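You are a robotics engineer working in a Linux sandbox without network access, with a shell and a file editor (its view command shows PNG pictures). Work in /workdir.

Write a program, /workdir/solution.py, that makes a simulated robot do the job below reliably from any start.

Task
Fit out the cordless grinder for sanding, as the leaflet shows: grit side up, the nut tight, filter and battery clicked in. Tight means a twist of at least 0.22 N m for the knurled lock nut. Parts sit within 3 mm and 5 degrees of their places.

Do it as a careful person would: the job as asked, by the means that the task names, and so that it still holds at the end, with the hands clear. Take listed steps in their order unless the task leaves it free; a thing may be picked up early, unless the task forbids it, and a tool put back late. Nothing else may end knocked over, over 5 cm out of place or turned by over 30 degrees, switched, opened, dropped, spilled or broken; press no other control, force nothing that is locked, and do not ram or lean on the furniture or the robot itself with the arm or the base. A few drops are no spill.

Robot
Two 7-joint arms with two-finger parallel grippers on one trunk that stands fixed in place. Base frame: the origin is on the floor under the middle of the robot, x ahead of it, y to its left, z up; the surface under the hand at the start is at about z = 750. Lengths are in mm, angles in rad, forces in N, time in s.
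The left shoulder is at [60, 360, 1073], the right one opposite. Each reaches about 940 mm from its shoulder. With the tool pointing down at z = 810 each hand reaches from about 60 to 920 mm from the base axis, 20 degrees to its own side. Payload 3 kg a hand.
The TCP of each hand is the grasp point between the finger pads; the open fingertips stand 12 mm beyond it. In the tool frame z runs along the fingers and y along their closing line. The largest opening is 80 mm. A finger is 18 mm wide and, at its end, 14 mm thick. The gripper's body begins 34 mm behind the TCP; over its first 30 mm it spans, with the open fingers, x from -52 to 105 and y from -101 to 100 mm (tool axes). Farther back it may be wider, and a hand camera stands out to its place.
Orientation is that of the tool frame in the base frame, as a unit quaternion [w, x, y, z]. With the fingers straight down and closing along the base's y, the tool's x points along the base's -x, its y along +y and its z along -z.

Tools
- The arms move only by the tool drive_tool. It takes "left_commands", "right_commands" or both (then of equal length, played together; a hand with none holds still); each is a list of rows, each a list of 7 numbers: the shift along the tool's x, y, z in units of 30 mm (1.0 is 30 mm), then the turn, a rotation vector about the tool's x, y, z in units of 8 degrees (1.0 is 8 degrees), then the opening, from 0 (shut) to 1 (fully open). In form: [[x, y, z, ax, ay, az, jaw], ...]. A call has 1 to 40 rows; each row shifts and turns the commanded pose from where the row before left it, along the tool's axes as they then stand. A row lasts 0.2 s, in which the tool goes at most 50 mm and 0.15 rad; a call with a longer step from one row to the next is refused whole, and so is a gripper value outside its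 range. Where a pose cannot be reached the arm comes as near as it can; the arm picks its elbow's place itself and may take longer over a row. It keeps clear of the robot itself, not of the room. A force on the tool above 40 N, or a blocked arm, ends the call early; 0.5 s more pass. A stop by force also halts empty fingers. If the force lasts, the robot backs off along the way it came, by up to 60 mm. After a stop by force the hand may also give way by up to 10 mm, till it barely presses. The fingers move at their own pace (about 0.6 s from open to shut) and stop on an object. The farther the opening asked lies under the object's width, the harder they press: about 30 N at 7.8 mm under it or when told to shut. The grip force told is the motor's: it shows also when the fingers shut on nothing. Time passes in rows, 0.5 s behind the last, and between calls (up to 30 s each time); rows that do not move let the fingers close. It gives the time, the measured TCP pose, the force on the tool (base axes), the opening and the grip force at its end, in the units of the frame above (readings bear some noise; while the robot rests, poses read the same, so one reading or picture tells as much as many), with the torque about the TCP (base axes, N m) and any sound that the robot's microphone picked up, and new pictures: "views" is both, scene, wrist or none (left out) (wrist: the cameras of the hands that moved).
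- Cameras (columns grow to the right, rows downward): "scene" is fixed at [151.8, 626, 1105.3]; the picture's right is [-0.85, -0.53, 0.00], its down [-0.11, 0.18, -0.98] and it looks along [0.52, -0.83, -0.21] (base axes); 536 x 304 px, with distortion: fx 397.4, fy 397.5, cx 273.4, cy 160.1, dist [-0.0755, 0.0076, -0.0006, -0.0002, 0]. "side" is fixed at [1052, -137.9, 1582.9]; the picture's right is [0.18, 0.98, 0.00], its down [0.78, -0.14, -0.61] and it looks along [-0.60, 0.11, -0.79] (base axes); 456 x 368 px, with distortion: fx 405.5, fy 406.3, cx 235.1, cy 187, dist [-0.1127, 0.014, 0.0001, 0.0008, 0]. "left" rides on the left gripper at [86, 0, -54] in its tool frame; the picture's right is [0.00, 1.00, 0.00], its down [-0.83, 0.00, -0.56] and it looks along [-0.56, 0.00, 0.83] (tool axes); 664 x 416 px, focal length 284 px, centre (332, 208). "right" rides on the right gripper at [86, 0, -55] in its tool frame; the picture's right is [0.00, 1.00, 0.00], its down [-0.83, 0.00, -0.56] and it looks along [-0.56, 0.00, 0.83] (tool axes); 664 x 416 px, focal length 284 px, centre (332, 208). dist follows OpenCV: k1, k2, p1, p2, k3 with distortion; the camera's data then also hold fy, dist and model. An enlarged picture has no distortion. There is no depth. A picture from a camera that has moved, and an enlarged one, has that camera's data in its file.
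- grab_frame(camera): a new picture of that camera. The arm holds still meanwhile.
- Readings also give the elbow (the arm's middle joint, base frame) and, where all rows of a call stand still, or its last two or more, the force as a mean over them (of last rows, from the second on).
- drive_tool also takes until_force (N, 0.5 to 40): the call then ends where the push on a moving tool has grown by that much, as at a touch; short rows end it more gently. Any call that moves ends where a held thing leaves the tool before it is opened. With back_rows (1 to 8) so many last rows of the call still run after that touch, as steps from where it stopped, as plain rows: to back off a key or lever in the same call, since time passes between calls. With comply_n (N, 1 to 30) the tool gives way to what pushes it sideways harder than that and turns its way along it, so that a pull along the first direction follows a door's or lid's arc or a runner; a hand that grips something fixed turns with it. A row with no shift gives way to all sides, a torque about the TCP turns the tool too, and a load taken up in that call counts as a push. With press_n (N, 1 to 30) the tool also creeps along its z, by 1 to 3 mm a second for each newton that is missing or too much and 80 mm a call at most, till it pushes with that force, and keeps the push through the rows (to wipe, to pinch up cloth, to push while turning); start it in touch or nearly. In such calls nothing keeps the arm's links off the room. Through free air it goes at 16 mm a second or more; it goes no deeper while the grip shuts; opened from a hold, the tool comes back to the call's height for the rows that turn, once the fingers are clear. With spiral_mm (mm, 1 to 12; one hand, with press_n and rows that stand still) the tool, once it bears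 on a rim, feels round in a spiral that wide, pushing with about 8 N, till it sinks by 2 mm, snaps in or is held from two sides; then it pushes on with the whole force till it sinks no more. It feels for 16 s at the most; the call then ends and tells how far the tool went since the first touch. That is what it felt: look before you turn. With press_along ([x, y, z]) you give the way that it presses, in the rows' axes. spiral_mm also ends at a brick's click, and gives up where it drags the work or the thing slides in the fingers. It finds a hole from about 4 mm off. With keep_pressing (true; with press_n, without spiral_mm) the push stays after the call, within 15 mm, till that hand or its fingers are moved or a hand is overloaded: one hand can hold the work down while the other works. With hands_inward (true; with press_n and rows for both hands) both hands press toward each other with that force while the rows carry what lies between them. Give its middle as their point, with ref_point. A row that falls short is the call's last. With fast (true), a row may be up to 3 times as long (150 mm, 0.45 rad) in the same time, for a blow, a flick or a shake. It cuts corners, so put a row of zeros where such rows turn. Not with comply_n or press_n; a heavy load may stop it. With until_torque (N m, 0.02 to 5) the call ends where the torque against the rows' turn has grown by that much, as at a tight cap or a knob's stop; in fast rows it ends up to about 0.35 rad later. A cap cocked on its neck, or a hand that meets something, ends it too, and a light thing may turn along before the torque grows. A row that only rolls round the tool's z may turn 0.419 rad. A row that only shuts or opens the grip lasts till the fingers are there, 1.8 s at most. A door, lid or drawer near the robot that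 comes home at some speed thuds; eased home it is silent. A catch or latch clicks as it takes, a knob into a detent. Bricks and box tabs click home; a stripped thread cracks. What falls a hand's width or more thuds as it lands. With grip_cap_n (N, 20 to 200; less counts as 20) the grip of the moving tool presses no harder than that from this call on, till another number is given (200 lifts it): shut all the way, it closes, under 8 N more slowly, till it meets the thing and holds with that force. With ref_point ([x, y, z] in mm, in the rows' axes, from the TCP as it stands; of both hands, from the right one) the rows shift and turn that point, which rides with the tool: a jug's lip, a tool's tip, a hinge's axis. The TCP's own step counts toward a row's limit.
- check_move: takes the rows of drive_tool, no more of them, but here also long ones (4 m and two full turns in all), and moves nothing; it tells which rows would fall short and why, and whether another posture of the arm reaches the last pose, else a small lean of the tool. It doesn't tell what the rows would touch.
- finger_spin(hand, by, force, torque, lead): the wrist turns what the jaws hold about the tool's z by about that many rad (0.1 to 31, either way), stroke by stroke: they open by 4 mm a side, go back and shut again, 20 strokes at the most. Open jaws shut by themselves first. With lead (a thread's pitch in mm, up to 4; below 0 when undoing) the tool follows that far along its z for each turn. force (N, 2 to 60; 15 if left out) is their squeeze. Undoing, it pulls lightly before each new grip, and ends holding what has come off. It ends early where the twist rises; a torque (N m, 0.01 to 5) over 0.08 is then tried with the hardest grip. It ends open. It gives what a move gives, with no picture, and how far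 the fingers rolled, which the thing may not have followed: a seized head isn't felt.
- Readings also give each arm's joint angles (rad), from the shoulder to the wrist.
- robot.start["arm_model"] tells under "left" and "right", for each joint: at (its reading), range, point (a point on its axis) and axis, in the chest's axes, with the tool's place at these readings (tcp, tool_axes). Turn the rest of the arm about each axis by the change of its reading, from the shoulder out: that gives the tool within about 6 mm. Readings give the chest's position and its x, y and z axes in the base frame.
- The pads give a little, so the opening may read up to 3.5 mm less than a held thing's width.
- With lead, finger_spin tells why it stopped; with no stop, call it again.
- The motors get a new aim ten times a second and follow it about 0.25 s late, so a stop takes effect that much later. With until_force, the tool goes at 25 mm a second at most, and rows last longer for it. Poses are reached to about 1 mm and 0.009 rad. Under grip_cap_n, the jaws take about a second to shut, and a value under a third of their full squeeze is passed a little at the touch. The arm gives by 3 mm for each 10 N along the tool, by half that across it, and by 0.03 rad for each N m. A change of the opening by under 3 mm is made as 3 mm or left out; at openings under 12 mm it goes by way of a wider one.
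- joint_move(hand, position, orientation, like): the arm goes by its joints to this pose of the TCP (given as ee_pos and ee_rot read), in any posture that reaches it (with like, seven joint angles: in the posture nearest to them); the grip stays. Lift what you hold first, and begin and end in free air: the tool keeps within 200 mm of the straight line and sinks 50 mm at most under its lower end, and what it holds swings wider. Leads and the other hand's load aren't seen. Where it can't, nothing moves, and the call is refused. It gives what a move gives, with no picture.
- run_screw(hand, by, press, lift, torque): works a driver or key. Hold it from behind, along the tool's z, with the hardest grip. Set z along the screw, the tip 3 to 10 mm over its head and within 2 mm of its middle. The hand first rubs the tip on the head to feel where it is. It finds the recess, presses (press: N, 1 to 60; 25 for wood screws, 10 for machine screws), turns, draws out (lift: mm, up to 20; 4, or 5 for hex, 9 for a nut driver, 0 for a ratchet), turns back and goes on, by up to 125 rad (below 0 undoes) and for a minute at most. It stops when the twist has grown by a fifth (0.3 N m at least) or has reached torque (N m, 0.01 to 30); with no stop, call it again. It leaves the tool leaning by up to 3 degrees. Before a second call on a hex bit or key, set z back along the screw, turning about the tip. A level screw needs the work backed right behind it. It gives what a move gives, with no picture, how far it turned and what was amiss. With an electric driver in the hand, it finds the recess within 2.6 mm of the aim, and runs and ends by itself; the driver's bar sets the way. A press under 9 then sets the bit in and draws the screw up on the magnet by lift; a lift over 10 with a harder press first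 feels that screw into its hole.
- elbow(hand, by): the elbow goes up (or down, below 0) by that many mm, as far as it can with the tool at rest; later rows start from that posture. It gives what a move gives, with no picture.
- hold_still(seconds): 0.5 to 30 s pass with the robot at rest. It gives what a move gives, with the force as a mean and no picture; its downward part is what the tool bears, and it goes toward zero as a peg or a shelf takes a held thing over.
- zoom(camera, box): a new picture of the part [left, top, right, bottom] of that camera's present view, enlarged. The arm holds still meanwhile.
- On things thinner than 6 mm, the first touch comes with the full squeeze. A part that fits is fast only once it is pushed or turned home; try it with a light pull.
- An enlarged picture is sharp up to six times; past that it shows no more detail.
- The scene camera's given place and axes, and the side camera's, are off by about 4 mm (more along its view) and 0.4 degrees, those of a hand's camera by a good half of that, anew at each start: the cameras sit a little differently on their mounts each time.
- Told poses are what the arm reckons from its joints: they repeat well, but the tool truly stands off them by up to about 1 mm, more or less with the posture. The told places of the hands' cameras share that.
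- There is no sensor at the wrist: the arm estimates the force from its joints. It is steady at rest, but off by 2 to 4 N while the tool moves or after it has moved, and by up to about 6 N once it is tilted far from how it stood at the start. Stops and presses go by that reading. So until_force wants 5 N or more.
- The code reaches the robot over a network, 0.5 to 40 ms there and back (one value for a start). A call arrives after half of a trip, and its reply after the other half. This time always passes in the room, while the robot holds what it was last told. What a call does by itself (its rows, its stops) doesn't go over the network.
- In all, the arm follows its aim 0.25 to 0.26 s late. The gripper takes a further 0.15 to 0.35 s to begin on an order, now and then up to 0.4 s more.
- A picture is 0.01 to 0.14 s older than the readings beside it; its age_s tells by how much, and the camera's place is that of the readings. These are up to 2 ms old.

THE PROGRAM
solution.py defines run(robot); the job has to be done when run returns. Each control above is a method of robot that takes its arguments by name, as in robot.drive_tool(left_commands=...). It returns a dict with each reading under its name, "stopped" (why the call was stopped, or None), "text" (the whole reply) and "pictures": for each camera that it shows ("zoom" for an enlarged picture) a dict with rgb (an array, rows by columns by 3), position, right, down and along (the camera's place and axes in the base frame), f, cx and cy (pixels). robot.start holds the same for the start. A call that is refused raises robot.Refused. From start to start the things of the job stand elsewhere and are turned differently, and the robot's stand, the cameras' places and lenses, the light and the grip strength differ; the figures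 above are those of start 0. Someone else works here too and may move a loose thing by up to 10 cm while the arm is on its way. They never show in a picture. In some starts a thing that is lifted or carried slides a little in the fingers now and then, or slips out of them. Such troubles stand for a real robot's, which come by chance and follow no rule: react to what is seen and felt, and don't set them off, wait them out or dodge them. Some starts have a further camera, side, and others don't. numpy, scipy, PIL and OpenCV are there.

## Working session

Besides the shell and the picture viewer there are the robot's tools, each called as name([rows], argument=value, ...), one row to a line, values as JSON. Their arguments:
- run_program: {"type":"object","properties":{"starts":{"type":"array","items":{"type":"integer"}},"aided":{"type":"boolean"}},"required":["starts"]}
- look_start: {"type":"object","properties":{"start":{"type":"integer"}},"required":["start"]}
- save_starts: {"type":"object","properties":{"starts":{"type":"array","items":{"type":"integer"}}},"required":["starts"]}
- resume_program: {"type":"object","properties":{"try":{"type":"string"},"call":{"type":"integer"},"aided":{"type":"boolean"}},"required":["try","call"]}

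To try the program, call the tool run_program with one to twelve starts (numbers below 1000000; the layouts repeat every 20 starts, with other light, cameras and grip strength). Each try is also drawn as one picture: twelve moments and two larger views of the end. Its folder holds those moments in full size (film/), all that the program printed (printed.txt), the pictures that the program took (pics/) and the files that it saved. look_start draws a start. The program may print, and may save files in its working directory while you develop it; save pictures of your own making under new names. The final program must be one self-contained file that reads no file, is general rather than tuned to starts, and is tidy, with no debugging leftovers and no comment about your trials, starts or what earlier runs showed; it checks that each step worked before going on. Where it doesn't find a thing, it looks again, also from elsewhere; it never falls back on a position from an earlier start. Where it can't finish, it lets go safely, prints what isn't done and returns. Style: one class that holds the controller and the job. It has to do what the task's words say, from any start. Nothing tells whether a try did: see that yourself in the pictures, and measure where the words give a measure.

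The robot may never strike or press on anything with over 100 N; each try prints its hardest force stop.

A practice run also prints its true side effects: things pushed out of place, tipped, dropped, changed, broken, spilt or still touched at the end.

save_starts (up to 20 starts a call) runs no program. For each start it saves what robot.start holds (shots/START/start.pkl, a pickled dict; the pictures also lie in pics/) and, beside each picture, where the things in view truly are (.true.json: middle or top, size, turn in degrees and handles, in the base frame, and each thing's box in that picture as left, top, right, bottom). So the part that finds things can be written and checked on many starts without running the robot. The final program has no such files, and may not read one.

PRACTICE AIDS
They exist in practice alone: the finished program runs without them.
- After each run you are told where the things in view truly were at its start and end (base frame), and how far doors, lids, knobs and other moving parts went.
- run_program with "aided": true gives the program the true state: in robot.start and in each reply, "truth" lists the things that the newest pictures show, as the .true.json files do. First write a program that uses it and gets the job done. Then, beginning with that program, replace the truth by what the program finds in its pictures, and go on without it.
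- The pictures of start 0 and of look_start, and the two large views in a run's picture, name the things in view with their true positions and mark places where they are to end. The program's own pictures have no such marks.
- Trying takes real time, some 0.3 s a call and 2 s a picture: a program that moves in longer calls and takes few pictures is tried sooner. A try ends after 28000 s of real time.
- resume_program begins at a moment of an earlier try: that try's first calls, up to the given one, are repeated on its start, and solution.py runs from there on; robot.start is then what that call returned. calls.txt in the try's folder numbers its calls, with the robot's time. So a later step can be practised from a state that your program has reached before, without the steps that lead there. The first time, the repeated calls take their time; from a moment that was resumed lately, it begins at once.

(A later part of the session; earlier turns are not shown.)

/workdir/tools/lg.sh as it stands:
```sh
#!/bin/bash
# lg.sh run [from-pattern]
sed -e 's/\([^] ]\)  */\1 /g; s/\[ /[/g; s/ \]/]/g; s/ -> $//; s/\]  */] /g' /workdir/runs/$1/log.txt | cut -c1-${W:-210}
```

run_program(starts=[60,62,64,66,67,72,41,43,45,50])

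```text
start 60: the program ran to its end; ended at 758 s after 415 calls; force stops 0; side effects: none; picture: runs/040_start60/film.png
truly, at the start (base frame, mm): disc guard middle [710.0, 147.0, 785.0], turned -90.0 degrees; brass inner flange middle [466.0, -22.0, 764.0], turned 73.0 degrees; rubber backing pad middle [715.0, 0.0, 803.0], turned -90.0 degrees; red fibre disc middle [715.0, -135.0, 805.0], turned -90.0 degrees; knurled lock nut middle [642.0, -319.0, 774.0], turned 103.0 degrees; orange dust filter middle [710.0, -285.0, 793.0], turned -90.0 degrees; battery pack middle [576.0, 182.0, 792.0], turned 100.0 degrees; used sanding disc middle [535.0, 405.0, 851.0], turned -90.0 degrees; grinder pad middle [535.0, 405.0, 844.0], turned to 0.0 degrees (shut 0.0, open 360.0); glue spreader middle [575.0, 555.0, 1021.0], turned -65.0 degrees; cordless grinder middle [604.0, -71.0, 833.0], turned -90.0 degrees; flat file middle [605.0, 325.0, 752.0], turned 3.0 degrees; angle grinder middle [656.0, 405.0, 786.0], turned 180.0 degrees; cut-off glue bottle middle [575.0, 555.0, 885.0], turned -90.0 degrees; grinder leaflet middle [866.0, -85.0, 901.0], turned -90.0 degrees; grinder kit board middle [720.0, -85.0, 785.0], turned -90.0 degrees
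truly, at the end (base frame, mm): disc guard middle [605.0, -162.0, 857.0], turned -90.0 degrees; brass inner flange middle [606.0, -180.0, 856.0], turned -89.0 degrees; rubber backing pad middle [604.0, -181.0, 868.0], turned -169.0 degrees; red fibre disc middle [606.0, -179.0, 876.0], turned -119.0 degrees; knurled lock nut middle [605.0, -180.0, 882.0], turned 1.0 degrees; orange dust filter middle [605.0, -30.0, 831.0], turned -90.0 degrees; battery pack middle [605.0, 45.0, 822.0], turned -90.0 degrees; glue spreader middle [575.0, 555.0, 1021.0], turned -65.0 degrees; used sanding disc middle [535.0, 405.0, 851.0], turned -90.0 degrees; grinder pad middle [535.0, 405.0, 844.0], turned to 0.0 degrees (shut 0.0, open 360.0); cut-off glue bottle middle [575.0, 555.0, 885.0], turned -90.0 degrees; laminate chip middle [475.0, 485.0, 751.0], turned -65.0 degrees; angle grinder middle [656.0, 405.0, 786.0], turned 180.0 degrees; laminate chip middle [390.0, -365.0, 751.0], turned -30.0 degrees
truly, parts that move: grinder pad turns from 0 (shut) to 360 (open) degrees: 0 at the start, 0 to 0 on the way, 0 at the end; spindle lock button slides from 0 (shut) to 4 (open) mm: -0 at the start, -0 to -0 on the way, -0 at the end
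The grinder is fitted out.

start 62: the program ran to its end; ended at 743 s after 431 calls; force stops 0; side effects: none; picture: runs/040_start62/film.png
truly, at the start (base frame, mm): disc guard middle [710.0, 297.0, 785.0], turned -90.0 degrees; brass inner flange middle [521.0, -192.0, 772.0], turned 108.0 degrees; rubber backing pad middle [715.0, 150.0, 803.0], turned -90.0 degrees; red fibre disc middle [715.0, 15.0, 805.0], turned -90.0 degrees; knurled lock nut middle [630.0, -136.0, 774.0], turned 57.0 degrees; orange dust filter middle [710.0, -135.0, 793.0], turned -90.0 degrees; battery pack middle [647.0, 402.0, 784.0], turned 90.0 degrees; used sanding disc middle [535.0, 555.0, 851.0], turned -90.0 degrees; grinder pad middle [535.0, 555.0, 844.0], turned to 0.0 degrees (shut 0.0, open 360.0); flat file middle [605.0, 475.0, 752.0], turned 3.0 degrees; angle grinder middle [656.0, 555.0, 786.0], turned -180.0 degrees; cordless grinder middle [604.0, 79.0, 833.0], turned -90.0 degrees; glue spreader middle [575.0, 705.0, 1021.0], turned -65.0 degrees; cut-off glue bottle middle [575.0, 705.0, 885.0], turned -90.0 degrees; laminate chip middle [720.0, -250.0, 751.0], turned 50.0 degrees; laminate chip middle [390.0, -215.0, 751.0], turned -30.0 degrees
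truly, at the end (base frame, mm): disc guard middle [605.0, -12.0, 857.0], turned -91.0 degrees; brass inner flange middle [605.0, -30.0, 856.0], turned 96.0 degrees; rubber backing pad middle [606.0, -30.0, 868.0], turned 133.0 degrees; red fibre disc middle [605.0, -31.0, 876.0], turned -155.0 degrees; knurled lock nut middle [605.0, -30.0, 882.0], turned 89.0 degrees; orange dust filter middle [605.0, 120.0, 831.0], turned -90.0 degrees; battery pack middle [605.0, 195.0, 822.0], turned -90.0 degrees; used sanding disc middle [535.0, 555.0, 851.0], turned -90.0 degrees; grinder pad middle [535.0, 555.0, 844.0], turned to 0.0 degrees (shut 0.0, open 360.0); glue spreader middle [575.0, 705.0, 1021.0], turned -65.0 degrees
truly, parts that move: grinder pad turns from 0 (shut) to 360 (open) degrees: 0 at the start, 0 to 0 on the way, 0 at the end
Fitting the flange: the flange is no longer where it was.
Fitting the backing pad: the backing pad is not to be seen in the fingers.
Fitting the backing pad: the backing pad is not to be seen in the fingers.
Fitting the filter: the filter slipped out of the fingers.
Fitting the filter: the filter slipped out of the fingers.
The grinder is fitted out.

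start 64: the program ran to its end; ended at 780 s after 447 calls; force stops 0; side effects: none; picture: runs/040_start64/film.png
truly, at the start (base frame, mm): disc guard middle [710.0, 147.0, 785.0], turned -90.0 degrees; brass inner flange middle [539.0, -24.0, 772.0], turned 80.0 degrees; rubber backing pad middle [715.0, 0.0, 803.0], turned -90.0 degrees; red fibre disc middle [715.0, -135.0, 805.0], turned -90.0 degrees; knurled lock nut middle [676.0, -211.0, 774.0], turned 2.0 degrees; orange dust filter middle [710.0, -285.0, 793.0], turned -90.0 degrees; battery pack middle [595.0, 251.0, 774.0], turned 80.0 degrees; glue spreader middle [575.0, 555.0, 1021.0], turned -65.0 degrees; used sanding disc middle [535.0, 405.0, 851.0], turned -90.0 degrees; grinder pad middle [535.0, 405.0, 844.0], turned to 0.0 degrees (shut 0.0, open 360.0); cut-off glue bottle middle [575.0, 555.0, 885.0], turned -90.0 degrees; cordless grinder middle [604.0, -71.0, 833.0], turned -90.0 degrees; angle grinder middle [656.0, 405.0, 786.0], turned 180.0 degrees; grinder switch middle [633.0, 439.0, 780.0], slid to 0.0 (shut 0.0, open 11.0); flat file middle [605.0, 325.0, 752.0], turned 3.0 degrees; laminate chip middle [475.0, 485.0, 751.0], turned -65.0 degrees
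truly, at the end (base frame, mm): disc guard middle [605.0, -163.0, 857.0], turned -89.0 degrees; brass inner flange middle [604.0, -181.0, 856.0], turned 41.0 degrees; rubber backing pad middle [606.0, -180.0, 868.0], turned 119.0 degrees; red fibre disc middle [605.0, -181.0, 876.0], turned 160.0 degrees; knurled lock nut middle [605.0, -181.0, 882.0], turned -6.0 degrees; orange dust filter middle [605.0, -31.0, 831.0], turned -90.0 degrees; battery pack middle [606.0, 45.0, 822.0], turned -90.0 degrees; glue spreader middle [575.0, 555.0, 1021.0], turned -65.0 degrees; used sanding disc middle [535.0, 405.0, 851.0], turned -90.0 degrees; grinder pad middle [535.0, 405.0, 844.0], turned to 0.0 degrees (shut 0.0, open 360.0); cut-off glue bottle middle [575.0, 555.0, 885.0], turned -90.0 degrees; angle grinder middle [656.0, 405.0, 786.0], turned 180.0 degrees; laminate chip middle [390.0, -365.0, 751.0], turned -30.0 degrees
truly, parts that move: grinder pad turns from 0 (shut) to 360 (open) degrees: 0 at the start, 0 to 0 on the way, 0 at the end; grinder switch slides from 0 (shut) to 11 (open) mm: 0 at the start, 0 to 0 on the way, 0 at the end
Fitting the lock nut: the lock nut slipped out of the fingers.
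Fitting the filter: the filter slipped out of the fingers.
The grinder is fitted out.

start 66: the program ran to its end; ended at 751 s after 472 calls; force stops 0; side effects: none; picture: runs/040_start66/film.png
truly, at the start (base frame, mm): disc guard middle [692.0, 247.0, 771.0], turned -5.0 degrees; brass inner flange middle [537.0, 38.0, 772.0], turned -94.0 degrees; rubber backing pad middle [715.0, 0.0, 803.0], turned -90.0 degrees; red fibre disc middle [715.0, -135.0, 805.0], turned -90.0 degrees; knurled lock nut middle [676.0, -225.0, 774.0], turned 58.0 degrees; orange dust filter middle [710.0, -285.0, 793.0], turned -90.0 degrees; battery pack middle [600.0, 277.0, 778.0], turned 93.0 degrees; glue spreader middle [575.0, 555.0, 1021.0], turned -65.0 degrees; cordless grinder middle [604.0, -71.0, 833.0], turned -90.0 degrees; used sanding disc middle [535.0, 405.0, 851.0], turned -90.0 degrees; grinder pad middle [535.0, 405.0, 844.0], turned to 0.0 degrees (shut 0.0, open 360.0); cut-off glue bottle middle [575.0, 555.0, 885.0], turned -90.0 degrees; grinder kit board middle [720.0, -85.0, 785.0], turned -90.0 degrees; angle grinder middle [656.0, 405.0, 786.0], turned 180.0 degrees; grinder switch middle [633.0, 439.0, 780.0], slid to 0.0 (shut 0.0, open 11.0); flat file middle [605.0, 325.0, 752.0], turned 3.0 degrees
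truly, at the end (base frame, mm): disc guard middle [605.0, -164.0, 857.0], turned -91.0 degrees; brass inner flange middle [605.0, -182.0, 856.0], turned -101.0 degrees; rubber backing pad middle [605.0, -181.0, 868.0], turned 49.0 degrees; red fibre disc middle [605.0, -181.0, 876.0], turned 64.0 degrees; knurled lock nut middle [605.0, -182.0, 882.0], turned 51.0 degrees; orange dust filter middle [605.0, -32.0, 831.0], turned -90.0 degrees; battery pack middle [606.0, 44.0, 822.0], turned -90.0 degrees; glue spreader middle [575.0, 555.0, 1021.0], turned -65.0 degrees; used sanding disc middle [535.0, 405.0, 851.0], turned -90.0 degrees; grinder pad middle [535.0, 405.0, 844.0], turned to 0.0 degrees (shut 0.0, open 360.0); cut-off glue bottle middle [575.0, 555.0, 885.0], turned -90.0 degrees; laminate chip middle [475.0, 485.0, 751.0], turned -65.0 degrees; angle grinder middle [656.0, 405.0, 786.0], turned 180.0 degrees; grinder switch middle [633.0, 439.0, 780.0], slid to 0.0 (shut 0.0, open 11.0); laminate chip middle [390.0, -365.0, 751.0], turned -30.0 degrees; laminate chip middle [490.0, 575.0, 751.0], turned 30.0 degrees
truly, parts that move: grinder pad turns from 0 (shut) to 360 (open) degrees: 0 at the start, 0 to 0 on the way, 0 at the end; grinder switch slides from 0 (shut) to 11 (open) mm: 0 at the start, 0 to 0 on the way, 0 at the end
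Fitting the battery: the battery is no longer where it was.
The grinder is fitted out.

start 67: the program ran to its end; ended at 718 s after 378 calls; force stops 0; side effects: none; picture: runs/040_start67/film.png
truly, at the start (base frame, mm): disc guard middle [710.0, 147.0, 785.0], turned -90.0 degrees; brass inner flange middle [443.0, -348.0, 754.0], turned 110.0 degrees; rubber backing pad middle [715.0, 0.0, 803.0], turned -90.0 degrees; red fibre disc middle [715.0, -135.0, 805.0], turned -90.0 degrees; knurled lock nut middle [718.0, -228.0, 774.0], turned -110.0 degrees; orange dust filter middle [710.0, -285.0, 792.0], turned -90.0 degrees; battery pack middle [594.0, 197.0, 792.0], turned 107.0 degrees; used sanding disc middle [535.0, 405.0, 851.0], turned -90.0 degrees; cordless grinder middle [604.0, -71.0, 833.0], turned -90.0 degrees; grinder pad middle [535.0, 405.0, 844.0], turned to 0.0 degrees (shut 0.0, open 360.0); glue spreader middle [575.0, 555.0, 1021.0], turned -65.0 degrees; grinder kit board middle [720.0, -85.0, 785.0], turned -90.0 degrees; grinder leaflet middle [866.0, -85.0, 901.0], turned -90.0 degrees; flat file middle [605.0, 325.0, 752.0], turned 3.0 degrees; angle grinder middle [656.0, 405.0, 786.0], turned 180.0 degrees; cut-off glue bottle middle [575.0, 555.0, 885.0], turned -90.0 degrees
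truly, at the end (base frame, mm): disc guard middle [605.0, -162.0, 857.0], turned -90.0 degrees; brass inner flange middle [605.0, -179.0, 856.0], turned 24.0 degrees; rubber backing pad middle [605.0, -181.0, 868.0], turned 7.0 degrees; red fibre disc middle [604.0, -179.0, 876.0], turned 62.0 degrees; knurled lock nut middle [605.0, -180.0, 882.0], turned -128.0 degrees; orange dust filter middle [605.0, -30.0, 831.0], turned -90.0 degrees; battery pack middle [605.0, 45.0, 822.0], turned -90.0 degrees; glue spreader middle [575.0, 555.0, 1021.0], turned -65.0 degrees; used sanding disc middle [535.0, 405.0, 851.0], turned -90.0 degrees; grinder pad middle [535.0, 405.0, 844.0], turned to 0.0 degrees (shut 0.0, open 360.0); cut-off glue bottle middle [575.0, 555.0, 885.0], turned -90.0 degrees; angle grinder middle [656.0, 405.0, 786.0], turned 180.0 degrees; laminate chip middle [390.0, -365.0, 751.0], turned -30.0 degrees
truly, parts that move: grinder pad turns from 0 (shut) to 360 (open) degrees: 0 at the start, 0 to 0 on the way, 0 at the end
Fitting the battery: the battery slipped out of the fingers.
The grinder is fitted out.

start 72: the program ran to its end; ended at 633 s after 384 calls; force stops 0; side effects: none; picture: runs/040_start72/film.png
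truly, at the start (base frame, mm): disc guard middle [580.0, 239.0, 774.0], turned 93.0 degrees; brass inner flange middle [491.0, -279.0, 772.0], turned -45.0 degrees; rubber backing pad middle [715.0, 0.0, 803.0], turned -90.0 degrees; red fibre disc middle [715.0, -135.0, 805.0], turned -90.0 degrees; knurled lock nut middle [640.0, -252.0, 774.0], turned -164.0 degrees; orange dust filter middle [710.0, -285.0, 793.0], turned -90.0 degrees; battery pack middle [565.0, 147.0, 806.0], turned -90.0 degrees; cordless grinder middle [604.0, -71.0, 833.0], turned -90.0 degrees; glue spreader middle [575.0, 555.0, 1021.0], turned -65.0 degrees; used sanding disc middle [535.0, 405.0, 851.0], turned -90.0 degrees; grinder pad middle [535.0, 405.0, 844.0], turned to 0.0 degrees (shut 0.0, open 360.0); grinder kit board middle [720.0, -85.0, 785.0], turned -90.0 degrees; angle grinder middle [656.0, 405.0, 786.0], turned 180.0 degrees; cut-off glue bottle middle [575.0, 555.0, 885.0], turned -90.0 degrees; flat file middle [605.0, 325.0, 752.0], turned 3.0 degrees; laminate chip middle [390.0, -365.0, 751.0], turned -30.0 degrees
truly, at the end (base frame, mm): disc guard middle [605.0, -161.0, 857.0], turned -90.0 degrees; brass inner flange middle [605.0, -179.0, 856.0], turned -157.0 degrees; rubber backing pad middle [605.0, -181.0, 868.0], turned -59.0 degrees; red fibre disc middle [605.0, -179.0, 876.0], turned -44.0 degrees; knurled lock nut middle [605.0, -180.0, 882.0], turned -173.0 degrees; orange dust filter middle [605.0, -30.0, 831.0], turned -90.0 degrees; battery pack middle [605.0, 45.0, 822.0], turned -91.0 degrees; glue spreader middle [575.0, 555.0, 1021.0], turned -65.0 degrees; used sanding disc middle [535.0, 405.0, 851.0], turned -90.0 degrees;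 grinder pad middle [535.0, 405.0, 844.0], turned to 0.0 degrees (shut 0.0, open 360.0); cut-off glue bottle middle [575.0, 555.0, 885.0], turned -90.0 degrees; angle grinder middle [656.0, 405.0, 786.0], turned 180.0 degrees; laminate chip middle [390.0, -365.0, 751.0], turned -30.0 degrees; laminate chip middle [490.0, 575.0, 751.0], turned 30.0 degrees
truly, parts that move: grinder pad turns from 0 (shut) to 360 (open) degrees: 0 at the start, 0 to 0 on the way, 0 at the end
Fitting the guard: the guard is no longer where it was.
The grinder is fitted out.

start 41: the program ran to its end; ended at 762 s after 630 calls; force stops 1, the hardest at 195 N; side effects: none; picture: runs/040_start41/film.png
truly, at the start (base frame, mm): disc guard middle [688.0, 264.0, 770.0], turned 152.0 degrees; brass inner flange middle [449.0, -310.0, 754.0], turned 130.0 degrees; rubber backing pad middle [715.0, 0.0, 803.0], turned -90.0 degrees; red fibre disc middle [715.0, -135.0, 805.0], turned -90.0 degrees; knurled lock nut middle [692.0, -223.0, 774.0], turned 76.0 degrees; orange dust filter middle [710.0, -285.0, 793.0], turned -90.0 degrees; battery pack middle [572.0, 237.0, 787.0], turned 90.0 degrees; glue spreader middle [575.0, 555.0, 1021.0], turned -65.0 degrees; used sanding disc middle [535.0, 405.0, 851.0], turned -90.0 degrees; grinder pad middle [535.0, 405.0, 844.0], turned to 0.0 degrees (shut 0.0, open 360.0); cut-off glue bottle middle [575.0, 555.0, 885.0], turned -90.0 degrees; cordless grinder middle [604.0, -71.0, 833.0], turned -90.0 degrees; angle grinder middle [656.0, 405.0, 786.0], turned 180.0 degrees; flat file middle [605.0, 325.0, 752.0], turned 3.0 degrees; grinder leaflet middle [866.0, -85.0, 901.0], turned -90.0 degrees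; grinder kit board middle [720.0, -85.0, 785.0], turned -90.0 degrees
truly, at the end (base frame, mm): disc guard middle [611.0, -164.0, 857.0], turned -90.0 degrees; brass inner flange middle [611.0, -182.0, 856.0], turned -136.0 degrees; rubber backing pad middle [610.0, -183.0, 868.0], turned -139.0 degrees; red fibre disc middle [610.0, -183.0, 876.0], turned -86.0 degrees; knurled lock nut middle [611.0, -182.0, 882.0], turned 72.0 degrees; orange dust filter middle [609.0, -32.0, 831.0], turned -90.0 degrees; battery pack middle [577.0, 141.0, 792.0], turned -166.0 degrees; glue spreader middle [575.0, 555.0, 1021.0], turned -65.0 degrees; cordless grinder middle [608.0, -73.0, 832.0], turned -90.0 degrees; used sanding disc middle [535.0, 405.0, 851.0], turned -90.0 degrees; grinder pad middle [535.0, 405.0, 844.0], turned to 0.0 degrees (shut 0.0, open 360.0); flat file middle [605.0, 325.0, 752.0], turned 3.0 degrees; cut-off glue bottle middle [575.0, 555.0, 885.0], turned -90.0 degrees; angle grinder middle [656.0, 405.0, 786.0], turned 180.0 degrees; grinder kit board middle [725.0, -87.0, 785.0], turned -89.0 degrees; laminate chip middle [475.0, 485.0, 751.0], turned -65.0 degrees
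truly, parts that move: grinder pad turns from 0 (shut) to 360 (open) degrees: 0 at the start, 0 to 0 on the way, 0 at the end
Fitting the lock nut: the lock nut did not become tight.
Fitting the battery: the fingers did not get to the battery.
Fitting the battery: no free way for the right hand.
Fitting the battery: no free way for the right hand.
Fitting the battery: no free way for the right hand.
Fitting the battery: no free way for the right hand.
Fitting the battery: no free way for the right hand.
Fitting the battery: no free way for the right hand.
Fitting the battery: no free way for the right hand.
Trouble: the battery could not be fitted.
Trouble: no free way for the right hand.
Not in place: battery.

start 43: the program ran to its end; ended at 724 s after 368 calls; force stops 0; side effects: none; picture: runs/040_start43/film.png
truly, at the start (base frame, mm): disc guard middle [726.0, 376.0, 785.0], turned -165.0 degrees; brass inner flange middle [555.0, 207.0, 772.0], turned 3.0 degrees; rubber backing pad middle [765.0, 200.0, 803.0], turned -90.0 degrees; red fibre disc middle [765.0, 65.0, 805.0], turned -90.0 degrees; knurled lock nut middle [688.0, -88.0, 774.0], turned -112.0 degrees; orange dust filter middle [760.0, -85.0, 792.0], turned -90.0 degrees; battery pack middle [615.0, 347.0, 806.0], turned -90.0 degrees; laminate chip middle [440.0, -165.0, 751.0], turned -30.0 degrees; used sanding disc middle [585.0, 605.0, 851.0], turned -90.0 degrees; grinder pad middle [585.0, 605.0, 844.0], turned to 0.0 degrees (shut 0.0, open 360.0); cordless grinder middle [654.0, 129.0, 833.0], turned -90.0 degrees
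truly, at the end (base frame, mm): disc guard middle [655.0, 35.0, 857.0], turned -90.0 degrees; brass inner flange middle [656.0, 16.0, 856.0], turned 23.0 degrees; rubber backing pad middle [655.0, 18.0, 868.0], turned 125.0 degrees; red fibre disc middle [656.0, 17.0, 876.0], turned -180.0 degrees; knurled lock nut middle [655.0, 17.0, 882.0], turned -122.0 degrees; orange dust filter middle [656.0, 167.0, 831.0], turned -90.0 degrees; battery pack middle [656.0, 242.0, 822.0], turned -90.0 degrees; used sanding disc middle [585.0, 605.0, 851.0], turned -90.0 degrees; grinder pad middle [585.0, 605.0, 844.0], turned to 0.0 degrees (shut 0.0, open 360.0); glue spreader middle [625.0, 755.0, 1021.0], turned -65.0 degrees
truly, parts that move: grinder pad turns from 0 (shut) to 360 (open) degrees: 0 at the start, 0 to 0 on the way, 0 at the end
Fitting the battery: the battery slipped out of the fingers.
The grinder is fitted out.

start 45: the program ran to its end; ended at 687 s after 373 calls; force stops 0; side effects: none; picture: runs/040_start45/film.png
truly, at the start (base frame, mm): disc guard middle [686.0, 362.0, 768.0], turned 64.0 degrees; brass inner flange middle [499.0, -138.0, 754.0], turned 157.0 degrees; rubber backing pad middle [765.0, 100.0, 803.0], turned -90.0 degrees; red fibre disc middle [765.0, -35.0, 805.0], turned -90.0 degrees; knurled lock nut middle [682.0, -175.0, 774.0], turned -51.0 degrees; orange dust filter middle [760.0, -185.0, 793.0], turned -90.0 degrees; battery pack middle [615.0, 247.0, 806.0], turned -90.0 degrees; cordless grinder middle [654.0, 29.0, 833.0], turned -90.0 degrees; used sanding disc middle [585.0, 505.0, 851.0], turned -90.0 degrees; grinder pad middle [585.0, 505.0, 844.0], turned to 0.0 degrees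 (shut 0.0, open 360.0); laminate chip middle [440.0, -265.0, 751.0], turned -30.0 degrees; grinder kit board middle [770.0, 15.0, 785.0], turned -90.0 degrees; glue spreader middle [625.0, 655.0, 1021.0], turned -65.0 degrees; flat file middle [655.0, 425.0, 752.0], turned 3.0 degrees; angle grinder middle [706.0, 505.0, 786.0], turned 180.0 degrees
truly, at the end (base frame, mm): disc guard middle [655.0, -62.0, 857.0], turned -91.0 degrees; brass inner flange middle [655.0, -80.0, 856.0], turned 118.0 degrees; rubber backing pad middle [654.0, -79.0, 868.0], turned 72.0 degrees; red fibre disc middle [655.0, -79.0, 876.0], turned 138.0 degrees; knurled lock nut middle [655.0, -80.0, 882.0], turned -27.0 degrees; orange dust filter middle [655.0, 70.0, 831.0], turned -90.0 degrees; battery pack middle [655.0, 145.0, 822.0], turned -90.0 degrees; used sanding disc middle [585.0, 505.0, 851.0], turned -90.0 degrees; glue spreader middle [625.0, 655.0, 1021.0], turned -65.0 degrees; grinder pad middle [585.0, 505.0, 844.0], turned to 0.0 degrees (shut 0.0, open 360.0); cut-off glue bottle middle [625.0, 655.0, 885.0], turned -90.0 degrees
truly, parts that move: grinder pad turns from 0 (shut) to 360 (open) degrees: 0 at the start, 0 to 0 on the way, 0 at the end
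The grinder is fitted out.

start 50: the program ran to its end; ended at 789 s after 443 calls; force stops 0; side effects: none; picture: runs/040_start50/film.png
truly, at the start (base frame, mm): disc guard middle [760.0, 197.0, 785.0], turned -90.0 degrees; brass inner flange middle [507.0, -97.0, 754.0], turned 177.0 degrees; rubber backing pad middle [765.0, 50.0, 803.0], turned -90.0 degrees; red fibre disc middle [765.0, -85.0, 805.0], turned -90.0 degrees; knurled lock nut middle [620.0, -227.0, 774.0], turned -78.0 degrees; orange dust filter middle [760.0, -235.0, 793.0], turned -90.0 degrees; battery pack middle [634.0, 281.0, 788.0], turned 90.0 degrees; used sanding disc middle [585.0, 455.0, 851.0], turned -90.0 degrees; grinder pad middle [585.0, 455.0, 844.0], turned to 0.0 degrees (shut 0.0, open 360.0); flat file middle [655.0, 375.0, 752.0], turned 3.0 degrees; angle grinder middle [706.0, 455.0, 786.0], turned 180.0 degrees; glue spreader middle [625.0, 605.0, 1021.0], turned -65.0 degrees; grinder switch middle [683.0, 489.0, 780.0], slid to 0.0 (shut 0.0, open 11.0); cordless grinder middle [654.0, -21.0, 833.0], turned -90.0 degrees; cut-off glue bottle middle [625.0, 605.0, 885.0], turned -90.0 degrees; laminate chip middle [525.0, 535.0, 751.0], turned -65.0 degrees
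truly, at the end (base frame, mm): disc guard middle [655.0, -112.0, 857.0], turned -90.0 degrees; brass inner flange middle [655.0, -129.0, 856.0], turned -159.0 degrees; rubber backing pad middle [654.0, -131.0, 868.0], turned 125.0 degrees; red fibre disc middle [655.0, -129.0, 876.0], turned -179.0 degrees; knurled lock nut middle [655.0, -130.0, 882.0], turned -84.0 degrees; orange dust filter middle [655.0, 20.0, 831.0], turned -90.0 degrees; battery pack middle [656.0, 95.0, 822.0], turned -90.0 degrees; glue spreader middle [625.0, 605.0, 1021.0], turned -65.0 degrees; used sanding disc middle [585.0, 455.0, 851.0], turned -90.0 degrees; grinder pad middle [585.0, 455.0, 844.0], turned to 0.0 degrees (shut 0.0, open 360.0); cut-off glue bottle middle [625.0, 605.0, 885.0], turned -90.0 degrees
truly, parts that move: grinder pad turns from 0 (shut) to 360 (open) degrees: 0 at the start, 0 to 0 on the way, 0 at the end; grinder switch slides from 0 (shut) to 11 (open) mm: 0 at the start, 0 to 0 on the way, 0 at the end
Fitting the lock nut: the lock nut is no longer where it was.
Fitting the battery: the battery slipped out of the fingers.
The grinder is fitted out.
```

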